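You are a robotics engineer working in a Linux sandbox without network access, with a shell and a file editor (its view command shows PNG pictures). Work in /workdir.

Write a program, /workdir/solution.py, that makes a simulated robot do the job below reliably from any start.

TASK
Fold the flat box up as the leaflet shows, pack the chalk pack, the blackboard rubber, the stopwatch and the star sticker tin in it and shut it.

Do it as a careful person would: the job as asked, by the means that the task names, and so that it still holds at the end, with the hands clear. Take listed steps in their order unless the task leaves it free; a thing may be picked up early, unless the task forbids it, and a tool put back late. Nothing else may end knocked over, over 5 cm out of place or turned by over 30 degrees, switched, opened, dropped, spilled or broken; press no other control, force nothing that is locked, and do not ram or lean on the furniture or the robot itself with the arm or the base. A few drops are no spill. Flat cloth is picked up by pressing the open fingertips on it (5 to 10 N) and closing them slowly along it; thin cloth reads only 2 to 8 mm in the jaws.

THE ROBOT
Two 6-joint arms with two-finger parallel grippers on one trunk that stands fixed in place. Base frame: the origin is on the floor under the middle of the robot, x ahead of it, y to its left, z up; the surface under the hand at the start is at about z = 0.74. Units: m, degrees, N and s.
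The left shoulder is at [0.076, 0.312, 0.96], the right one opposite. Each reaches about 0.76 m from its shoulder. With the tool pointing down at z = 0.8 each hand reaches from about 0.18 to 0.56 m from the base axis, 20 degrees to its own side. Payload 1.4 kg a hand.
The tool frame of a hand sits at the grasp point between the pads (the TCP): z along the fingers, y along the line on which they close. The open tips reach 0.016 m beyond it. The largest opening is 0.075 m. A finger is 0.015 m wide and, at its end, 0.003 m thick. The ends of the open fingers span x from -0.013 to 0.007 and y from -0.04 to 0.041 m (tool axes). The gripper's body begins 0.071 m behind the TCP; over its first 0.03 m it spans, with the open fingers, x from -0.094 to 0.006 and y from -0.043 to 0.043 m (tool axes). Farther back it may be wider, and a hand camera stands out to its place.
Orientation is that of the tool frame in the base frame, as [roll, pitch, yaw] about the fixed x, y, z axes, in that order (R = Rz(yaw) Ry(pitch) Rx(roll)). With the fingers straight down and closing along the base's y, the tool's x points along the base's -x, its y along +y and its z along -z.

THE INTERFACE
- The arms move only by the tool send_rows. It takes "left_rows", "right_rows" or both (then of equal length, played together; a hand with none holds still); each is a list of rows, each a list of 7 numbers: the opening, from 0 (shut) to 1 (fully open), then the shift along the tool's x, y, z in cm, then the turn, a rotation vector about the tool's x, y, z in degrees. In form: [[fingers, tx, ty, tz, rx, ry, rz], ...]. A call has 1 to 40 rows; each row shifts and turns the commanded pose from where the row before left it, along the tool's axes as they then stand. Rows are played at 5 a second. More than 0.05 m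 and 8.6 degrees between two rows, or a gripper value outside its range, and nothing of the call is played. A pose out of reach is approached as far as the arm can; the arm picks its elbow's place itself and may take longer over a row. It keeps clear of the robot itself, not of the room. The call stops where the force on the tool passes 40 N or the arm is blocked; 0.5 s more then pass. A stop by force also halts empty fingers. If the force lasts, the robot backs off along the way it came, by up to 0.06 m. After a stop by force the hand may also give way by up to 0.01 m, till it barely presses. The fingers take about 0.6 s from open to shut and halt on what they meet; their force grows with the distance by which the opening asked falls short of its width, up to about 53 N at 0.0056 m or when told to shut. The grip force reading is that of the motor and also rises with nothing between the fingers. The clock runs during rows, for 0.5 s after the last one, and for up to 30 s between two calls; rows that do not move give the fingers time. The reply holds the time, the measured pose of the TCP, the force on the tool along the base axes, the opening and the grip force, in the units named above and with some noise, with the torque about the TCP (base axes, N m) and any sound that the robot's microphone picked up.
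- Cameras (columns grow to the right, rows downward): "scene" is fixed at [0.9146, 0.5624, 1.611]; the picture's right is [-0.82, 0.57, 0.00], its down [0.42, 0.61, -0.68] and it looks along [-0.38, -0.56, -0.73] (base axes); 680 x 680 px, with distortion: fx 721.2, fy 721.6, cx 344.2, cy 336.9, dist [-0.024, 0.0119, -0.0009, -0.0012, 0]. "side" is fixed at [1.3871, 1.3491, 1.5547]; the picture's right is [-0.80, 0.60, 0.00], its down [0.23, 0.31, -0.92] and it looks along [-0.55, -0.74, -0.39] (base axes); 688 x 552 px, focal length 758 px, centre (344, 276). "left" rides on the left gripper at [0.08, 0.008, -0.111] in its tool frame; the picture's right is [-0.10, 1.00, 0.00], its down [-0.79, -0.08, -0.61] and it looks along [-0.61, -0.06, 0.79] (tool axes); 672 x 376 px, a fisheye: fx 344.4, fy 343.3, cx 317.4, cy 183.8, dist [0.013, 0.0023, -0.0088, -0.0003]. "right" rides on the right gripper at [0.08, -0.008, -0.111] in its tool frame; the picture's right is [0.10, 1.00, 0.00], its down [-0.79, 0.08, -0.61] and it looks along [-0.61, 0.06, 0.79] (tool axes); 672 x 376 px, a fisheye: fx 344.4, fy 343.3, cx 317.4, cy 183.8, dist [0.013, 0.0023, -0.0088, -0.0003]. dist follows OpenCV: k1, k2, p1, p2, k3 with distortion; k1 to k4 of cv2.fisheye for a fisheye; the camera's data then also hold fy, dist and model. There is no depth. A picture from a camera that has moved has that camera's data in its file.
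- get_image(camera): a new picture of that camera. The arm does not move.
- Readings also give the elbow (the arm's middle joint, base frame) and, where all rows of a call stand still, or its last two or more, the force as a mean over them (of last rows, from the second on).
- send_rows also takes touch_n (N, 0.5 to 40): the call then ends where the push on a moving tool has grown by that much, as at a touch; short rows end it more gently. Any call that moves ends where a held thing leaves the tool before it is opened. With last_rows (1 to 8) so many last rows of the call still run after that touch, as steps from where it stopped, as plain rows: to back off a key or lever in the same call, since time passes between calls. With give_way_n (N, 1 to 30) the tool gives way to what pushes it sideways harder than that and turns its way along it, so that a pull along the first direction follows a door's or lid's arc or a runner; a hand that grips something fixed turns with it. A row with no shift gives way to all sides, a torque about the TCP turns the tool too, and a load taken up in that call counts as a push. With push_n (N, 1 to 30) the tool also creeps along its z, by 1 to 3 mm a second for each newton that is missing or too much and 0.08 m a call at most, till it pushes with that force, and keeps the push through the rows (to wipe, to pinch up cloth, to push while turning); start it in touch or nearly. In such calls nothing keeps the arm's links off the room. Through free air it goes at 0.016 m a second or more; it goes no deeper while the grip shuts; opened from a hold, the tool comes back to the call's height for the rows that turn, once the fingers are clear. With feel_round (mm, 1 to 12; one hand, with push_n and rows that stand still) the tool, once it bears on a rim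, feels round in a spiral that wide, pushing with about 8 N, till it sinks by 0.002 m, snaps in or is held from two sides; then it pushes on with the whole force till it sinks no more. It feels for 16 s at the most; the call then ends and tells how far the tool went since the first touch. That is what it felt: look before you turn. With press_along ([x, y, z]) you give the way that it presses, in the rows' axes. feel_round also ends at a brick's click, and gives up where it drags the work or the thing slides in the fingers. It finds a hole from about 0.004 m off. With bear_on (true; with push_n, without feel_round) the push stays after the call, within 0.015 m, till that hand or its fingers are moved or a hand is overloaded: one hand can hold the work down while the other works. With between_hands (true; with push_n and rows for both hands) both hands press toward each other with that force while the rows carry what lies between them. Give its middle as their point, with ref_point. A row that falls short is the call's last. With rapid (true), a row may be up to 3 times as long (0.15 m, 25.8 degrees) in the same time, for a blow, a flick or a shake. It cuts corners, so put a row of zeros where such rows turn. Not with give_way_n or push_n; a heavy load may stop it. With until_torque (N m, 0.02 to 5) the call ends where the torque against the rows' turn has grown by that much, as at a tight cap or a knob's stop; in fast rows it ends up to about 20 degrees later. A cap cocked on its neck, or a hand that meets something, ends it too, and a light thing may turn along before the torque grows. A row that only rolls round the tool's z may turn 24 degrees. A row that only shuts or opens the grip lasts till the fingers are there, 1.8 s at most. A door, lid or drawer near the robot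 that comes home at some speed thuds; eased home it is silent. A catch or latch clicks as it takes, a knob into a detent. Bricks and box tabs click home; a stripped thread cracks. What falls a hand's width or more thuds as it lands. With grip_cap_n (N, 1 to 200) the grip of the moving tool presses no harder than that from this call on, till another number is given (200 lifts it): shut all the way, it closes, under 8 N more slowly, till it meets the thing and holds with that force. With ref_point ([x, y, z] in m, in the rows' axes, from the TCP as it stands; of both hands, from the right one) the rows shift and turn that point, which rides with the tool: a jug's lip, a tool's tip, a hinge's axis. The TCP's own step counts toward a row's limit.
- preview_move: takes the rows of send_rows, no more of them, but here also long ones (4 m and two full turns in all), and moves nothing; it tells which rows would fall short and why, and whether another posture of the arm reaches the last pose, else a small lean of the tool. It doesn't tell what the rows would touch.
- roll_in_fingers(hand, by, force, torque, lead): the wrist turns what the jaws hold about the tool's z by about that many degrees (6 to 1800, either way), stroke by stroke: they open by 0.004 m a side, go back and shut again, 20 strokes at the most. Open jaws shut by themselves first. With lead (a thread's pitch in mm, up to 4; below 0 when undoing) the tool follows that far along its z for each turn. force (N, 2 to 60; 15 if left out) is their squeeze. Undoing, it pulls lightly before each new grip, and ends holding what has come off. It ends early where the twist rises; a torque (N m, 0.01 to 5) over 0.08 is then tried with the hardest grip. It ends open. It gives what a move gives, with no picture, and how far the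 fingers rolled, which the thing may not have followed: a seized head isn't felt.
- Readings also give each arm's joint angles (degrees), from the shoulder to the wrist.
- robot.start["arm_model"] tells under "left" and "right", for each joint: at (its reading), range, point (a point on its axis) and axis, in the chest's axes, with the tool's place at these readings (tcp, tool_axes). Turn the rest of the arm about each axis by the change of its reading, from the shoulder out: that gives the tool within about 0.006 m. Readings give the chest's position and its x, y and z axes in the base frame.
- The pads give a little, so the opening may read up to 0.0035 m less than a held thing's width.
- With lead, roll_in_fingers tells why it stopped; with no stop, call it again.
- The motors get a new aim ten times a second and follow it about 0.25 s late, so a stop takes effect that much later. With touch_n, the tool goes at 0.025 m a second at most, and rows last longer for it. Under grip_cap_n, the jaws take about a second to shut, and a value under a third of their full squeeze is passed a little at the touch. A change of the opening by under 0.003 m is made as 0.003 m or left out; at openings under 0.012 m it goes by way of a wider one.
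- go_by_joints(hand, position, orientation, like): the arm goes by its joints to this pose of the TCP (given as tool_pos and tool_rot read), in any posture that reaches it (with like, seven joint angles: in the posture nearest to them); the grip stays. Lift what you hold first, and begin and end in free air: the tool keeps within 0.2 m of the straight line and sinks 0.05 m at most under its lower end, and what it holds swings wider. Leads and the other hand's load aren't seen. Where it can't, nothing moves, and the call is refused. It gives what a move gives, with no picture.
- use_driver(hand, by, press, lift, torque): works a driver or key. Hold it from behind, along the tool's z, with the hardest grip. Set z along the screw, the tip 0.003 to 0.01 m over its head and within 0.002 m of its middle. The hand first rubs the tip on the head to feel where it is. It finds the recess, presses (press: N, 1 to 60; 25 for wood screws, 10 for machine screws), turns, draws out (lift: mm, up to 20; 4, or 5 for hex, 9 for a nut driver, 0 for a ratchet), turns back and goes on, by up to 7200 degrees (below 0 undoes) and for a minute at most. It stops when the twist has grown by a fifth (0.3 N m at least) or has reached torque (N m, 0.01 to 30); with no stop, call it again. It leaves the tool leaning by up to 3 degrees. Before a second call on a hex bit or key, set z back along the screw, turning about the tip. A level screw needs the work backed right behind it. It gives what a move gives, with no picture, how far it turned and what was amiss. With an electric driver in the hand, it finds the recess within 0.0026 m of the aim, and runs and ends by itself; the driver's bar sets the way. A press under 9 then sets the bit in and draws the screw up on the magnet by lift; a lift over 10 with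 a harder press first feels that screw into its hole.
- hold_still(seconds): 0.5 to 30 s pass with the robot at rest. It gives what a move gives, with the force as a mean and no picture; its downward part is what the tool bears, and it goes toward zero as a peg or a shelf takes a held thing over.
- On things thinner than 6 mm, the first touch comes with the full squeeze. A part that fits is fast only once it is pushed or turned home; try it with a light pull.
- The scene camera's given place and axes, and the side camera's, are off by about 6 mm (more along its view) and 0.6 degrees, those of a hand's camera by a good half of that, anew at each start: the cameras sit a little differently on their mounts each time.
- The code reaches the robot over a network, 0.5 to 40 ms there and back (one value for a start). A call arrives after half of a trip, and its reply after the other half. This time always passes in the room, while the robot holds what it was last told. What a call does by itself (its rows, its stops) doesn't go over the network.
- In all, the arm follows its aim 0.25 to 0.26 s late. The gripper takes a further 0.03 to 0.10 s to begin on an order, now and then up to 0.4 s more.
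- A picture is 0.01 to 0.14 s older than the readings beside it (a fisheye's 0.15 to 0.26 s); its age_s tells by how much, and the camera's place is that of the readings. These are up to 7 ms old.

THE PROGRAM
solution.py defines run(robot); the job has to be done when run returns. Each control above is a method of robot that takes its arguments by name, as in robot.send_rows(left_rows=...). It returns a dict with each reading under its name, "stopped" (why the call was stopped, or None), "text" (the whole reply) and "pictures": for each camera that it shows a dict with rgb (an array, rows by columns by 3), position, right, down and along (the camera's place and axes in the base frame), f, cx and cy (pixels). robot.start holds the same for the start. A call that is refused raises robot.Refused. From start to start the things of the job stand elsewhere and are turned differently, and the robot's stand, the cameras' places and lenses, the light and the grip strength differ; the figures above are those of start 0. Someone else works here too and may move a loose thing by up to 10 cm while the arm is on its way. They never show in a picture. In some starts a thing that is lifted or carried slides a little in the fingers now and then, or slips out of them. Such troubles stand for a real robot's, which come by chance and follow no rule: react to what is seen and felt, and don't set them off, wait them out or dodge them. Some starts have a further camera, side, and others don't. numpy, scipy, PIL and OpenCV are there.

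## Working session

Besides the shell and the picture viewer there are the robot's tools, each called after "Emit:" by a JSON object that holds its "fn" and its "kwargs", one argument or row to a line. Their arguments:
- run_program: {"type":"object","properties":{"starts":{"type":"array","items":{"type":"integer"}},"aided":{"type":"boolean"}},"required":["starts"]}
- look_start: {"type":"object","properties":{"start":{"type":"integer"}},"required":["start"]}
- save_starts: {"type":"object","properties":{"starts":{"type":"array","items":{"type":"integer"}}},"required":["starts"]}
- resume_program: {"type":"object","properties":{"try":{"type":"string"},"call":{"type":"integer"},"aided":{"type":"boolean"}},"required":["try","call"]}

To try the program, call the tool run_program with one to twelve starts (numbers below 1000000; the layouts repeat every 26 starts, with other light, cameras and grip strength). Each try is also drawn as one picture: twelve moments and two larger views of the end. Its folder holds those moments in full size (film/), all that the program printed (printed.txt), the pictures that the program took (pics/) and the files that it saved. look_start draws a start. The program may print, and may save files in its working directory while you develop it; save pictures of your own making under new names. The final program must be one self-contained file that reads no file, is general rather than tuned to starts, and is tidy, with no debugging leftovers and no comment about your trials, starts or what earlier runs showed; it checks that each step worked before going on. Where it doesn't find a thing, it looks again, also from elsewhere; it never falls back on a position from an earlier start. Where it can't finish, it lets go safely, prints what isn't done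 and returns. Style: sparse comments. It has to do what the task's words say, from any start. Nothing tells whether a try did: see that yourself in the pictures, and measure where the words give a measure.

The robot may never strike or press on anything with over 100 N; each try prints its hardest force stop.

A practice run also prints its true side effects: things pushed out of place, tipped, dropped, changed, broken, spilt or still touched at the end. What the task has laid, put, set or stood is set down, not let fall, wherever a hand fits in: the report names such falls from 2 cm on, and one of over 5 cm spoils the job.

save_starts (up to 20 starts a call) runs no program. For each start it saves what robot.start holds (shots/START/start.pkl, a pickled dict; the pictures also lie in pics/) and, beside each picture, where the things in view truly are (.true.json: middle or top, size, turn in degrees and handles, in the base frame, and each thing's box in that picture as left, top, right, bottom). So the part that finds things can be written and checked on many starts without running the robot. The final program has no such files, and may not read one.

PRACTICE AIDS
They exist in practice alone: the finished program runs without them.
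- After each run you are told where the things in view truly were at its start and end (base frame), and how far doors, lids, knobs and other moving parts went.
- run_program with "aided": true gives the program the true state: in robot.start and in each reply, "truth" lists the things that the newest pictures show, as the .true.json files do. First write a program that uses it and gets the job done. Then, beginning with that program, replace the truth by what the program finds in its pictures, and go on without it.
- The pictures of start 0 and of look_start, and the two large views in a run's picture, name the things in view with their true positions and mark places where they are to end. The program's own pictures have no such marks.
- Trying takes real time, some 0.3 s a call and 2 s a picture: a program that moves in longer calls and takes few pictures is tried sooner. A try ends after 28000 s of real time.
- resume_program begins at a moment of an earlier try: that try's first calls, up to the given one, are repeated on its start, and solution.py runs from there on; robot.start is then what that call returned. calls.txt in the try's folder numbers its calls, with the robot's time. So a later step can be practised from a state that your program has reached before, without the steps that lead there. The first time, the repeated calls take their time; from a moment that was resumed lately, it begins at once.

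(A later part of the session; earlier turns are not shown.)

View /workdir/v/sheet0.png

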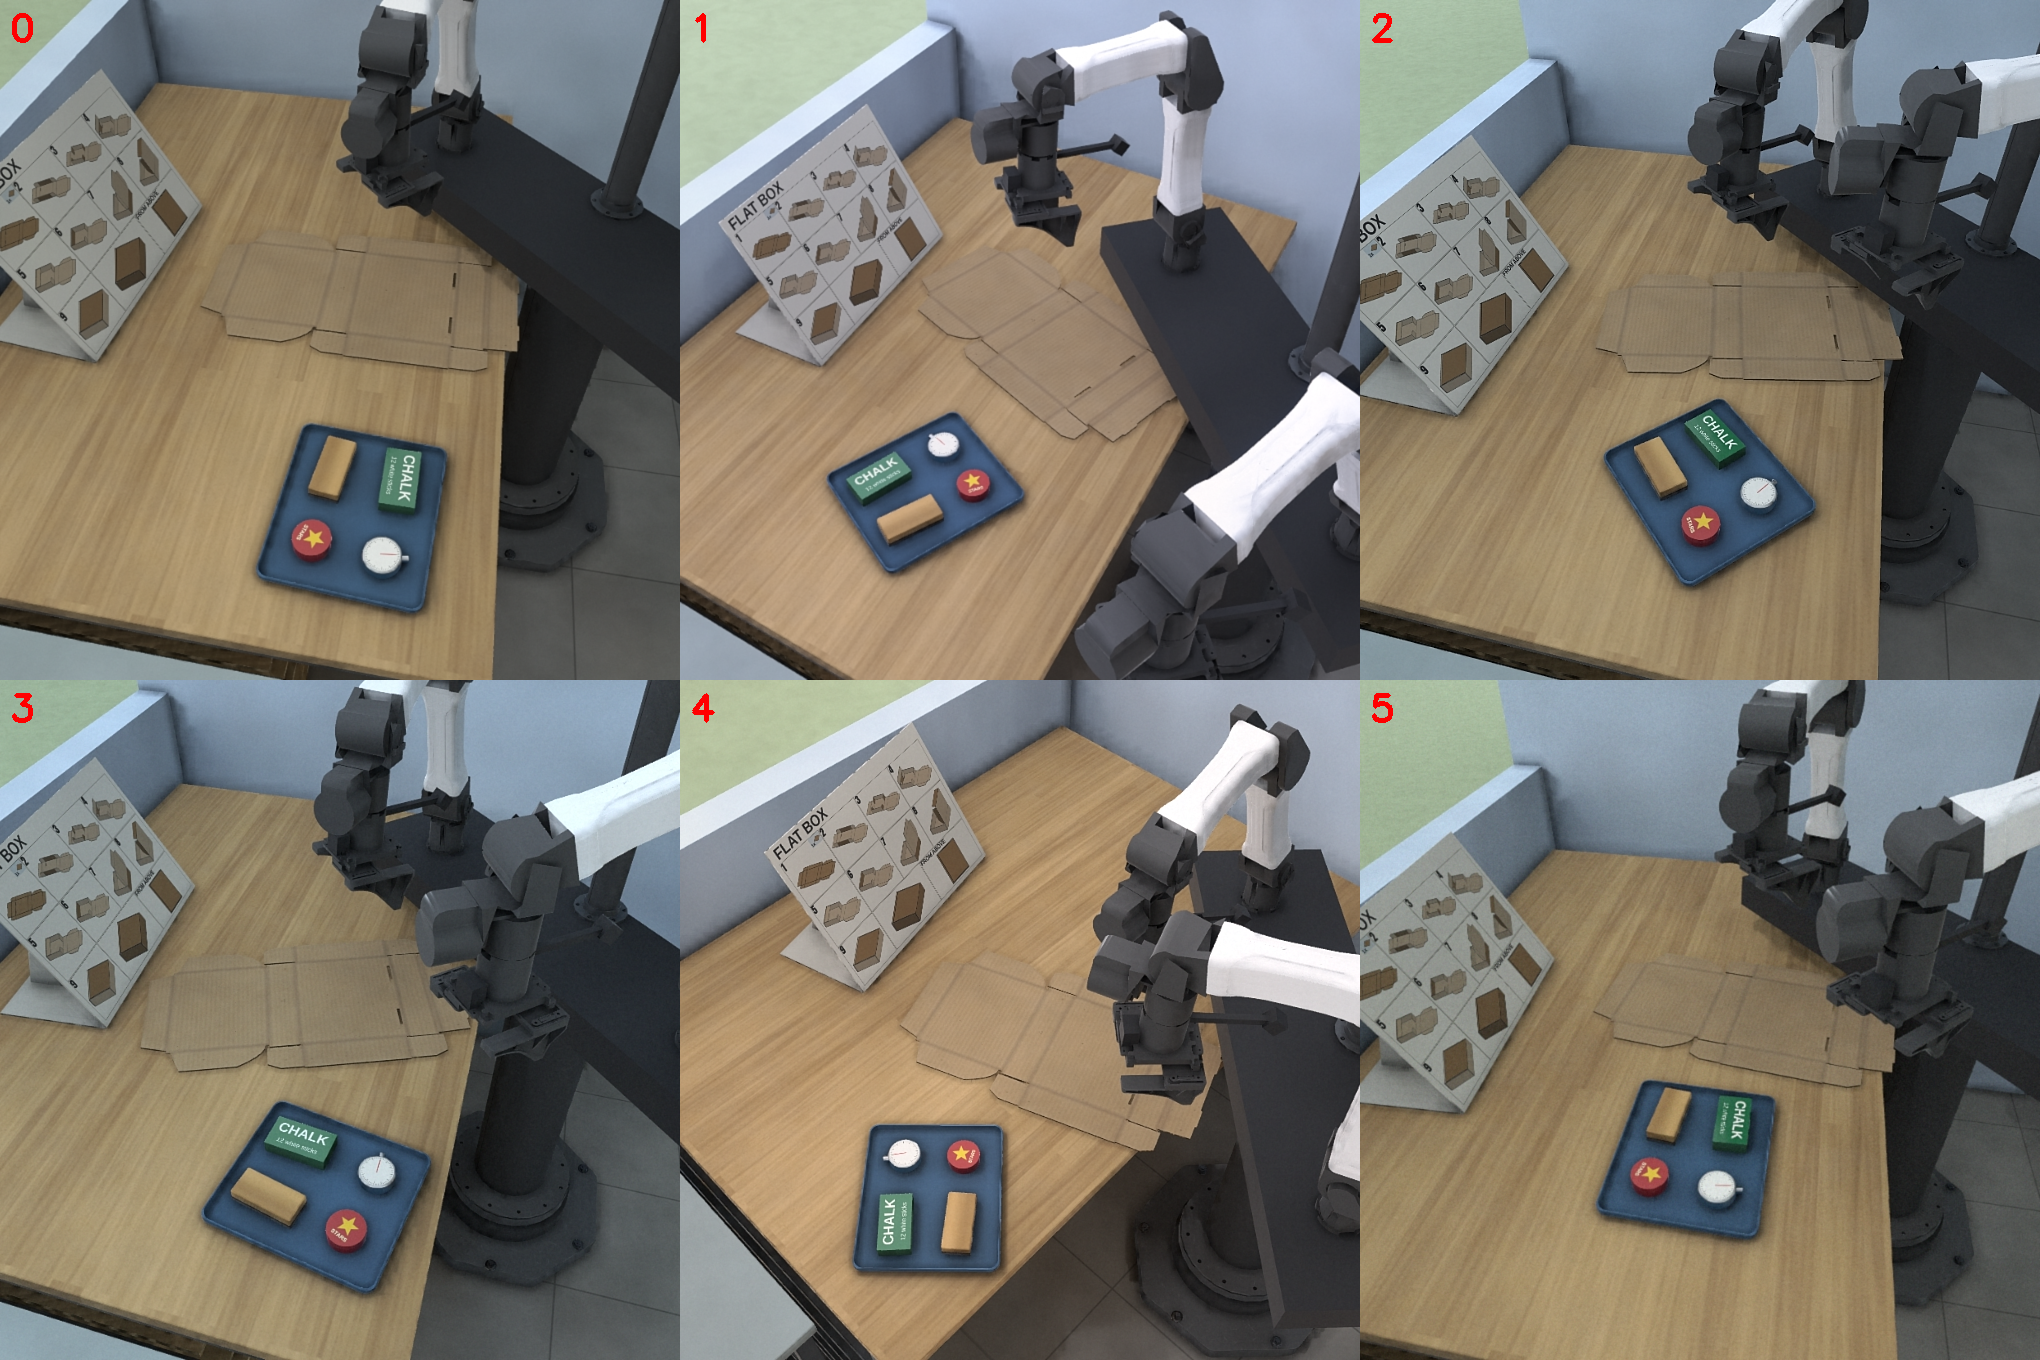

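View /workdir/v/sheet1.png

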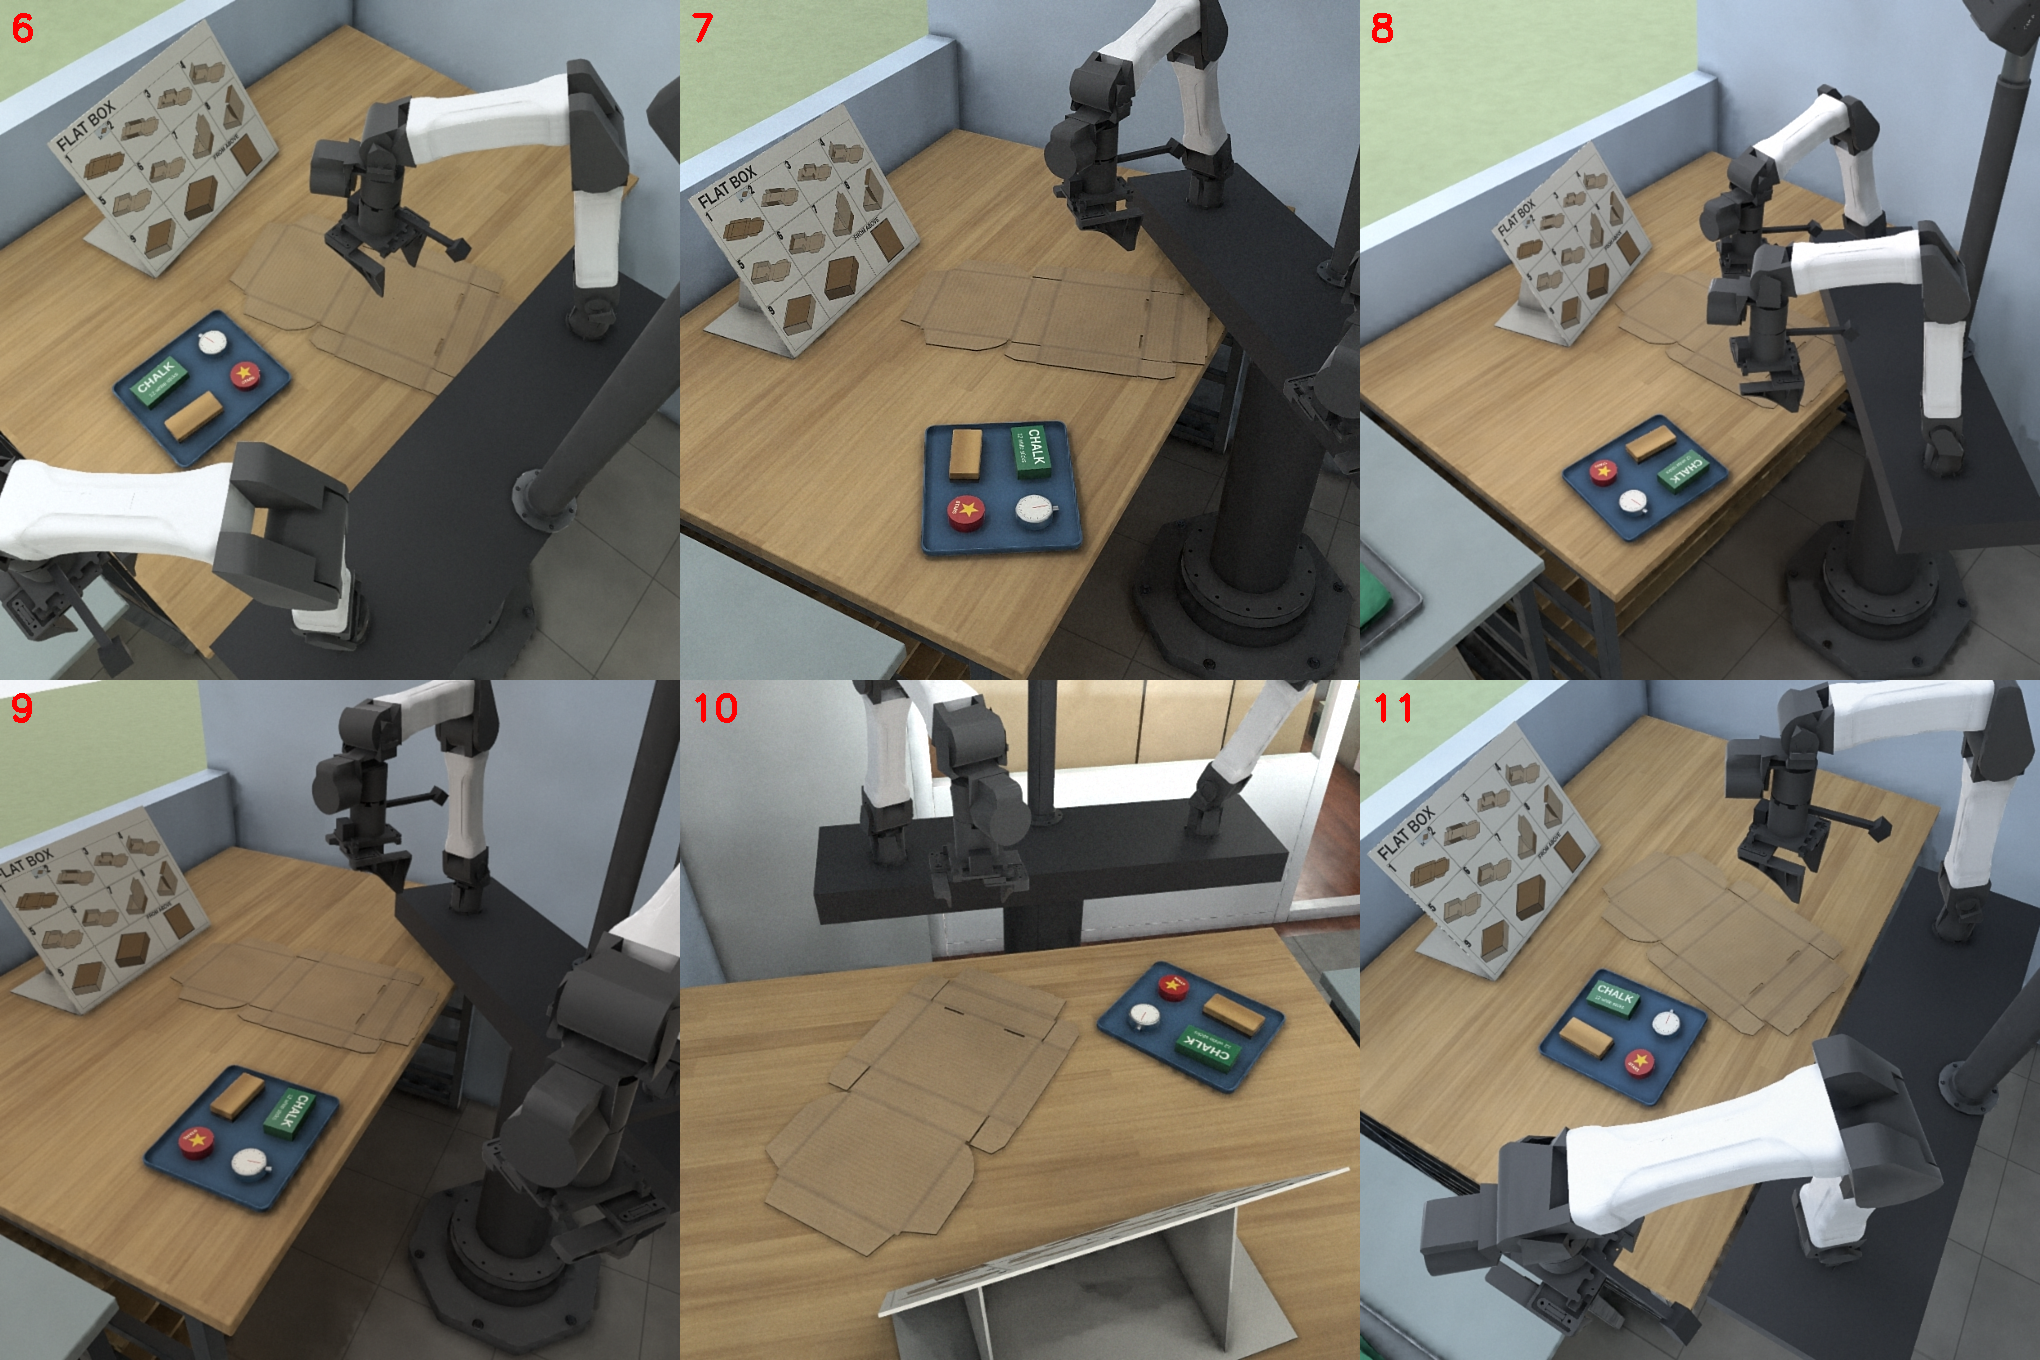

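View /workdir/v/sheet2.png

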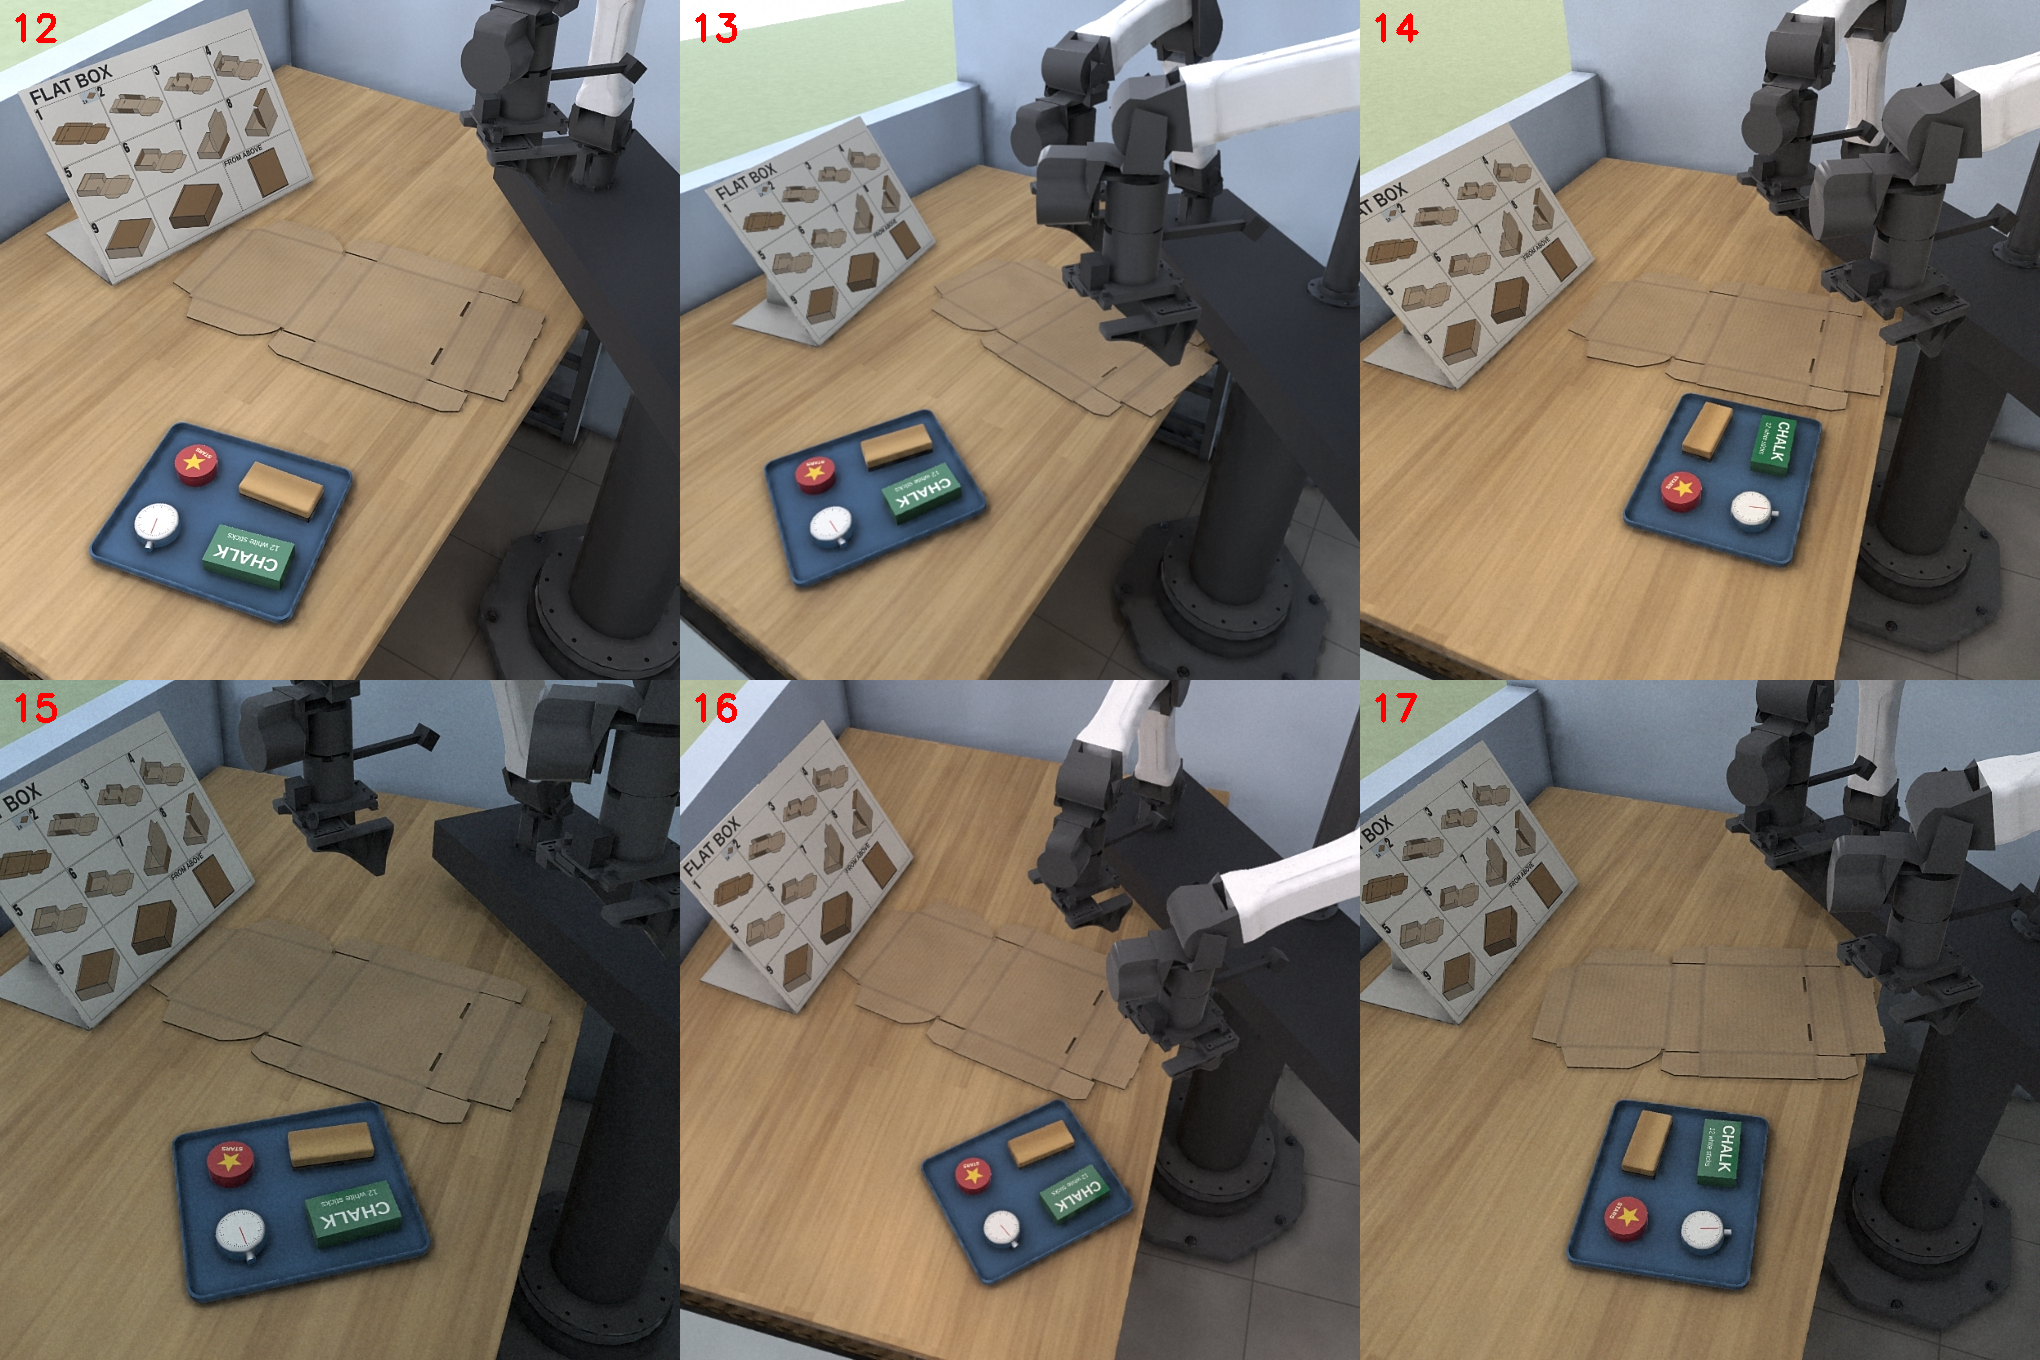

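View /workdir/v/sheet3.png

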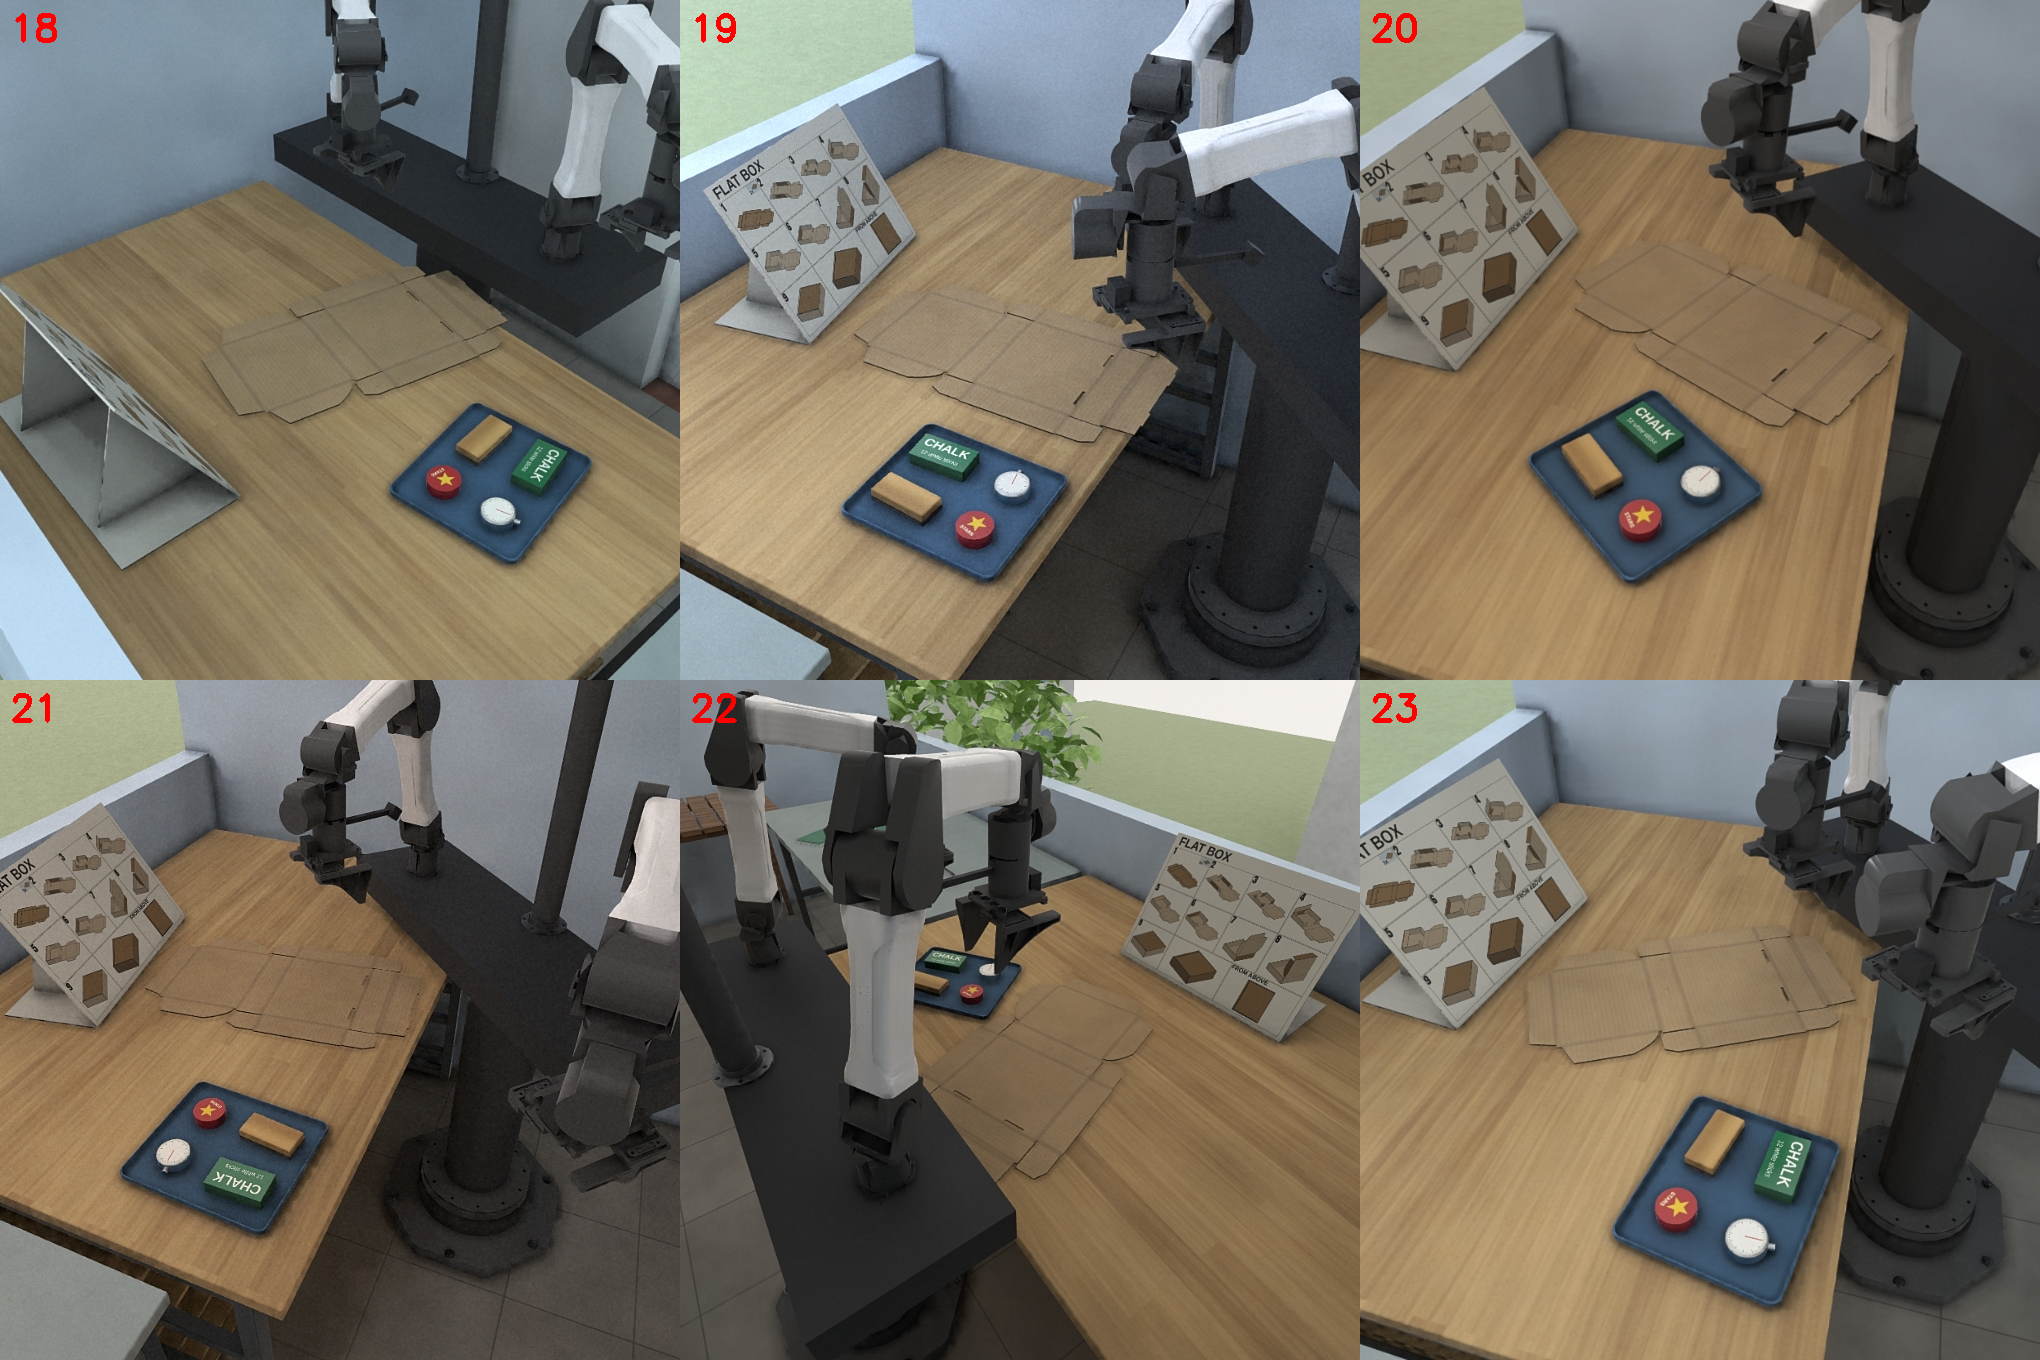

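```bash
cd /workdir; cat > tl.py <<'EOF'
import pickle,numpy as np,cv2,json
from PIL import Image
def load(i): return pickle.load(open(f'/workdir/shots/{i}/start.pkl','rb'))
def truth(i,cam='scene'): return {t['name']:t for t in json.load(open(f'/workdir/shots/{i}/pics/000_{cam}.true.json'))['things']}
def project(c,P):
    P=np.asarray(P,float); d=P-np.asarray(c['position'])
    x=d@np.asarray(c['right']);y=d@np.asarray(c['down']);z=d@np.asarray(c['along'])
    m=c.get('model')
    if m=='fisheye':
        r=np.hypot(x,y)+1e-12; th=np.arctan2(r,z); k=c['dist']
        td=th*(1+k[0]*th**2+k[1]*th**4+k[2]*th**6+k[3]*th**8)
        u=x/r*td;v=y/r*td
    else:
        u=x/z;v=y/z
        if m=='radial':
            k1,k2,p1,p2,k3=c['dist'];r2=u*u+v*v;g=1+k1*r2+k2*r2**2+k3*r2**3
            u,v=u*g+2*p1*u*v+p2*(r2+2*u*u),v*g+p1*(r2+2*v*v)+2*p2*u*v
    return np.stack([c['cx']+c['f']*u,c['cy']+c.get('fy',c['f'])*v],-1)
def ortho(c,org,ex,ey,xs,ys,res):
    X,Y=np.meshgrid(np.arange(xs[0],xs[1],res),np.arange(ys[1],ys[0],-res))
    P=np.asarray(org)+X[...,None]*np.asarray(ex)+Y[...,None]*np.asarray(ey)
    uv=project(c,P).astype(np.float32)
    return cv2.remap(c['rgb'],uv[...,0],uv[...,1],cv2.INTER_CUBIC)
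EOF
python3 -c "
from tl import *
ims=[]
for i in [10,12,20]:
    s=load(i);t=truth(i)
    b=t['flat box'];a=np.radians(b['yaw'])
    ex=np.array([np.cos(a),np.sin(a),0]);ey=np.array([-np.sin(a),np.cos(a),0])
    o=np.array(b['centre']);o[2]=0.743
    ims.append(ortho(s['pictures']['scene'],o,ex,ey,(-.17,.17),(-.22,.36),0.0005))
Image.fromarray(np.hstack(ims)).save('v/a.png')
import collections
acc=collections.defaultdict(list)
for i in range(26):
  t={}
  for cam in ['scene','side','left','right']: t.update(truth(i,cam))
  b=t['flat box'];
  d=np.array(t['flat box back wall']['pivot'])-np.array(t['flat box front wall']['pivot']);ey=d/np.linalg.norm(d);ex=np.cross(ey,[0,0,1]);R=np.array([ex,ey,[0,0,1]])
  o=(np.array(t['flat box back wall']['pivot'])+np.array(t['flat box front wall']['pivot']))/2;o[2]=.74
  for n,x in t.items():
    for k in ['centre','pivot','top']:
      if k in x and n.startswith('flat'): acc[n,k].append(R@(np.array(x[k])-o))
    if 'handles' in x: acc[n,'h'].append(R@(np.array(x['handles'][0])-o))
    if 'axis' in x: acc[n,'axis'].append(R@(np.array(x['axis']))/1000)
for k,v in acc.items(): print(k,len(v),np.round(np.mean(v,0)*1000,1))
s=load(12);im=s['pictures']['scene']['rgb']
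src=np.float32([[18,93],[243,23],[314,182],[114,281]]);dst=np.float32([[0,0],[1400,0],[1400,1100],[0,1100]])
Image.fromarray(cv2.warpPerspective(im,cv2.getPerspectiveTransform(src,dst),(1400,1100),flags=cv2.INTER_CUBIC)).save('v/b.png')
"
```

```text
('flat box', 'centre') 26 [0.1 0.  1. ]
('flat box inside', 'top') 26 [0.1 1.6 3. ]
('flat box back wall', 'centre') 26 [ -0.  111.3   1. ]
('flat box back wall', 'pivot') 26 [-0.  86.5  1. ]
('flat box back wall', 'axis') 26 [ 1. -0.  0.]
('flat box front wall', 'centre') 26 [  -0.  -111.2    1. ]
('flat box front wall', 'pivot') 26 [ -0.  -86.5   1. ]
('flat box front wall', 'axis') 26 [-1.  0.  0.]
('flat box right side', 'centre') 26 [126.2  -0.    1. ]
('flat box right side', 'pivot') 26 [ 1.016e+02 -1.000e-01  1.000e+00]
('flat box right side', 'axis') 26 [-0. -1.  0.]
('flat box left side', 'centre') 26 [-1.261e+02  1.000e-01  1.000e+00]
('flat box left side', 'pivot') 26 [-101.4    0.     1. ]
('flat box left side', 'axis') 26 [0. 1. 0.]
('flat box wall top', 'centre') 25 [   0.  -139.3    1. ]
('flat box wall top', 'pivot') 25 [   0.  -135.6    1. ]
('flat box wall top', 'axis') 25 [-1.  0.  0.]
('flat box right back ear', 'centre') 22 [126.1 110.7   1. ]
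('flat box right back ear', 'pivot') 22 [126.8  83.    1. ]
('flat box right back ear', 'h') 22 [121.9 131.6   1. ]
('flat box right back ear', 'axis') 22 [ 1. -0.  0.]
('flat box left back ear', 'centre') 21 [-125.9  110.7    1. ]
('flat box left back ear', 'pivot') 21 [-126.7   83.2    1. ]
('flat box left back ear', 'h') 21 [-116.   131.7    1. ]
('flat box left back ear', 'axis') 21 [ 1. -0.  0.]
('flat box right front ear', 'centre') 24 [ 126.1 -112.6    1. ]
('flat box right front ear', 'pivot') 24 [126.7 -83.2   1. ]
('flat box right front ear', 'h') 24 [ 121.7 -135.2    1. ]
('flat box right front ear', 'axis') 24 [-1.  0.  0.]
('flat box inner wall', 'centre') 24 [   0.  -166.5    1. ]
('flat box inner wall', 'pivot') 24 [   0.  -142.4    1. ]
('flat box inner wall', 'h') 24 [  -0.  -182.7    1. ]
('flat box inner wall', 'axis') 24 [-1.  0.  0.]
('flat box left front ear', 'centre') 25 [-126.1 -112.5    1. ]
('flat box left front ear', 'pivot') 25 [-126.8  -83.2    1. ]
('flat box left front ear', 'h') 25 [-116.1 -135.2    1. ]
('flat box left front ear', 'axis') 25 [-1.  0.  0.]
('flat box lid', 'centre') 3 [ -0.  217.3   1. ]
('flat box lid', 'pivot') 3 [ -0.2 136.1   1. ]
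('flat box lid', 'axis') 3 [ 1. -0.  0.]
('flat box left lid wing', 'centre') 3 [-116.5  220.3    1. ]
('flat box left lid wing', 'pivot') 3 [-97.5 217.5   1. ]
('flat box left lid wing', 'h') 3 [-130.2  231.7    1. ]
('flat box left lid wing', 'axis') 3 [-0.  1.  0.]
('flat box right lid wing', 'centre') 3 [116.1 220.8   1. ]
('flat box right lid wing', 'pivot') 3 [ 97.4 217.6   1. ]
('flat box right lid wing', 'h') 3 [130.2 231.7   1. ]
('flat box right lid wing', 'axis') 3 [-0. -1.  0.]
```

View /workdir/v/a.png

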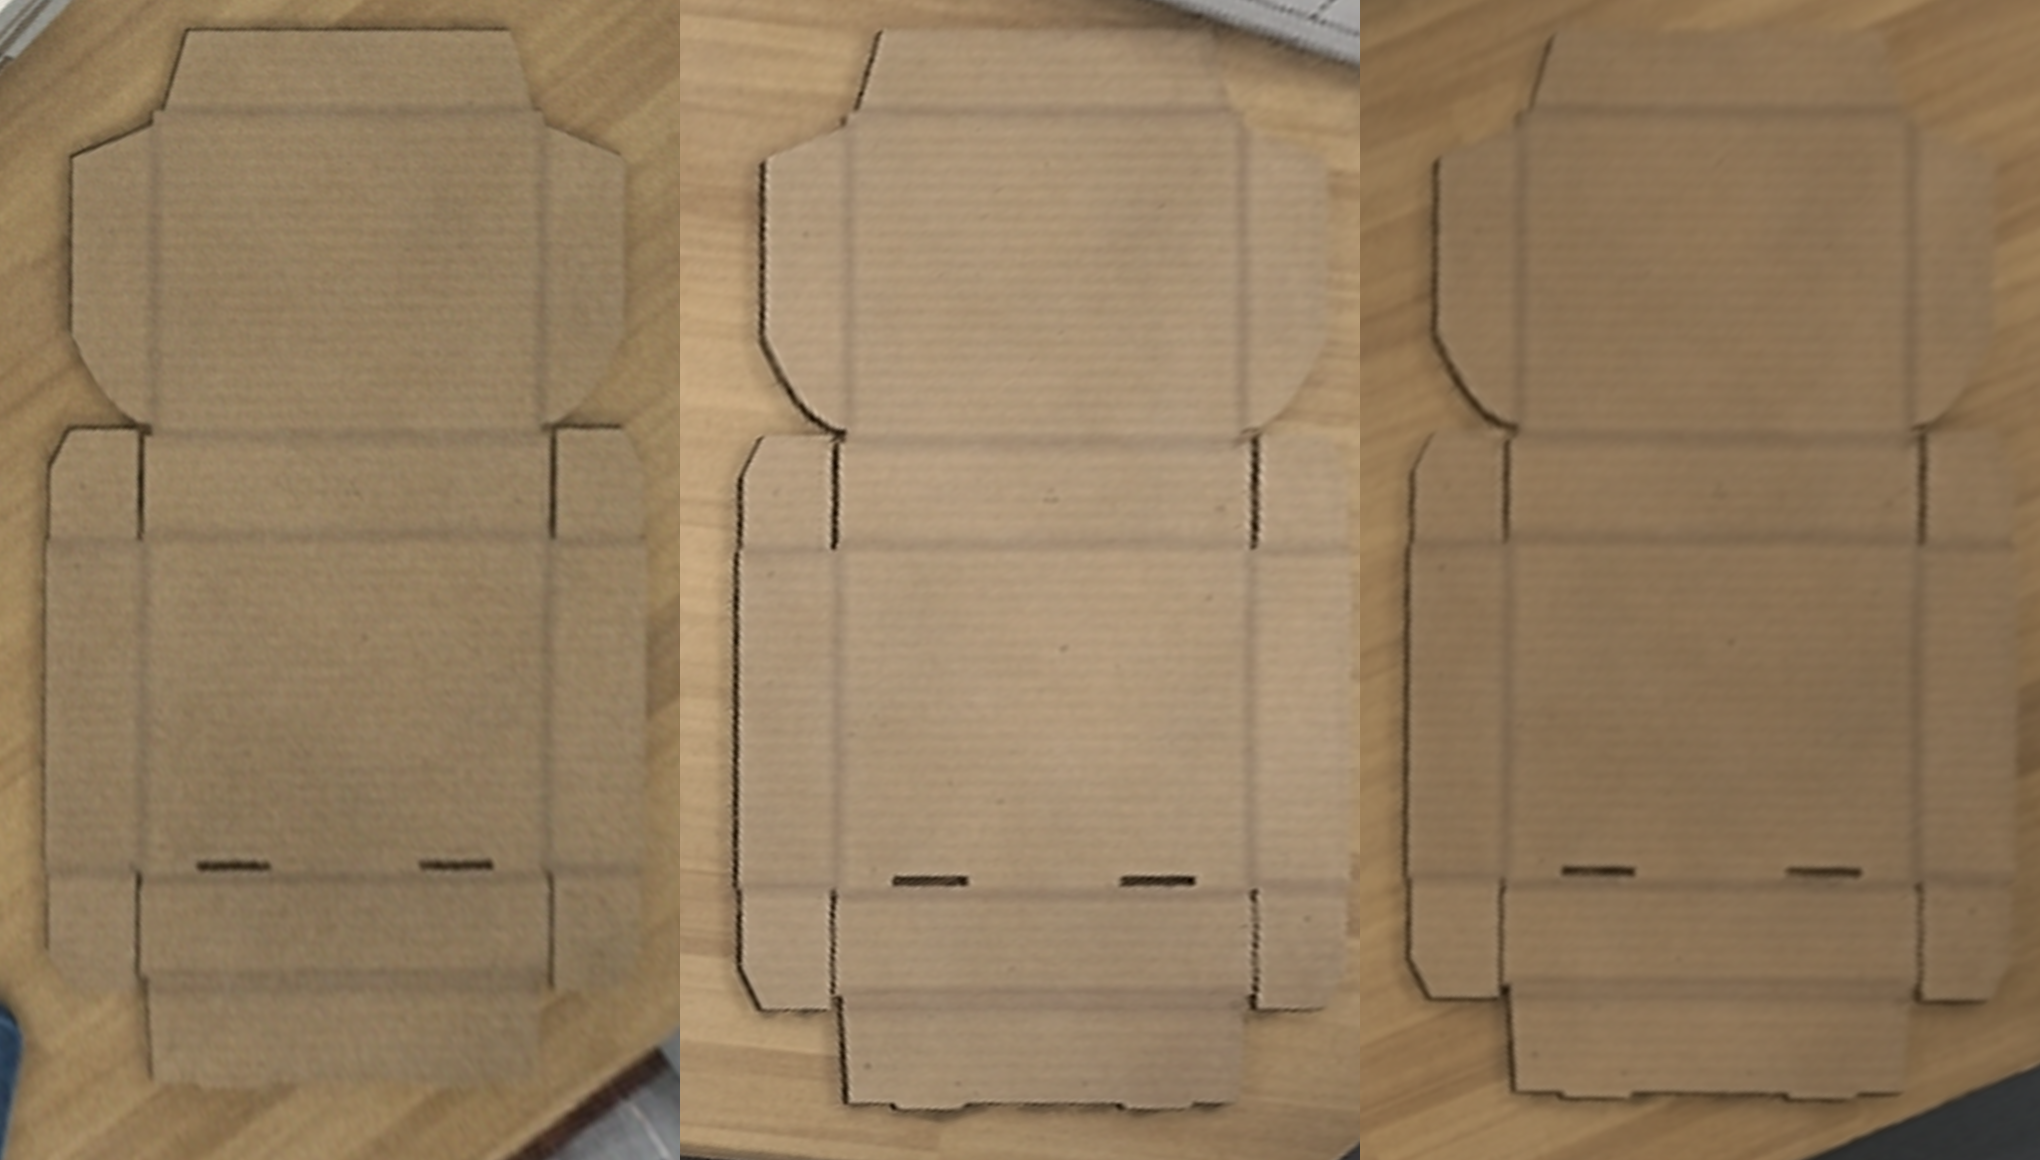

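View /workdir/v/b.png

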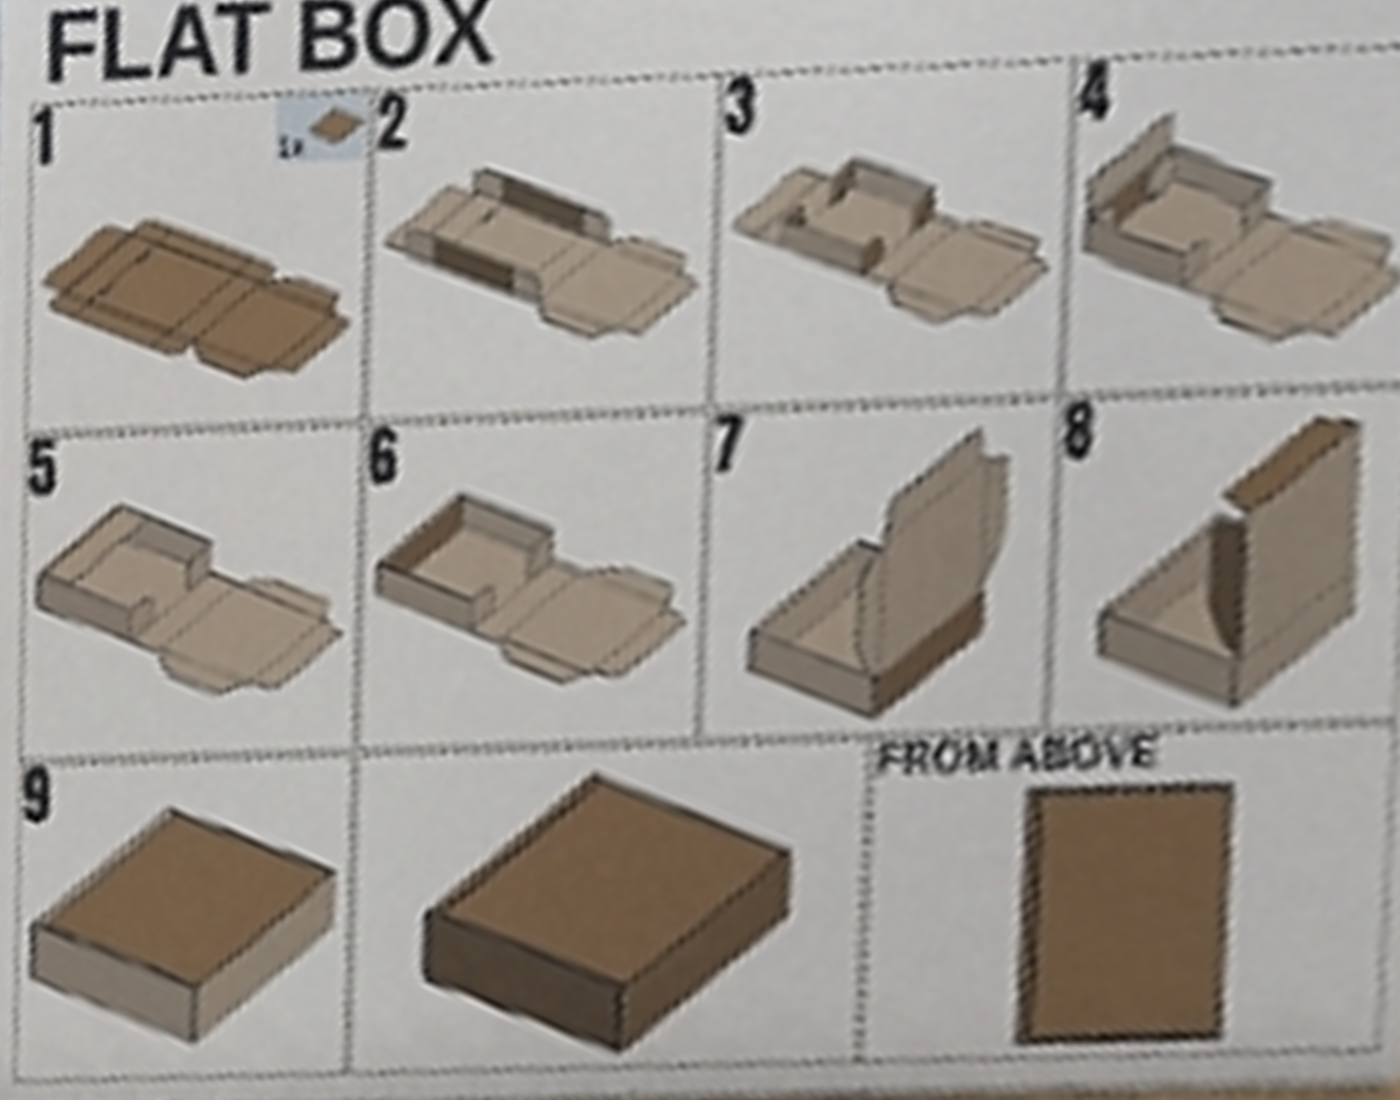

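```bash
cd /workdir
cat > solution.py <<'EOF'
import time, numpy as np
def run(robot):
    s=robot.start
    print(s.keys()); print(s.get('truth'))
    t=time.time()
    r=robot.send_rows(right_rows=[[0,0,0,1,0,0,0]]*5)
    print(time.time()-t, r.keys(), r['pictures'].keys() if 'pictures' in r else None); print(r['text']); print([x['name'] for x in r['truth']] if isinstance(r['truth'],list) else r['truth'])
    t=time.time()
    r=robot.get_image(camera='scene')
    print(time.time()-t, r.keys(), r['pictures'].keys()); print(r['text'])
    t=time.time()
    r=robot.preview_move(right_rows=[[0,-50,0,1,0,0,0]])
    print(time.time()-t, r)
    t=time.time()
    r=robot.hold_still(seconds=1)
    print(time.time()-t, r['text'])
    t=time.time()
    r=robot.send_rows(right_rows=[[0,0,0,0,0,0,0]]*40)
    print(time.time()-t, r['text'])
    t=time.time()
    r=robot.go_by_joints(hand='left',position=[0.35,0.12,0.93],orientation=[180,0,90])
    print(time.time()-t, r['text'])
    import os
    print(os.getcwd(), os.listdir('.'), [a for a in dir(robot) if not a.startswith('_')])
EOF
```

```text
(no output)
```

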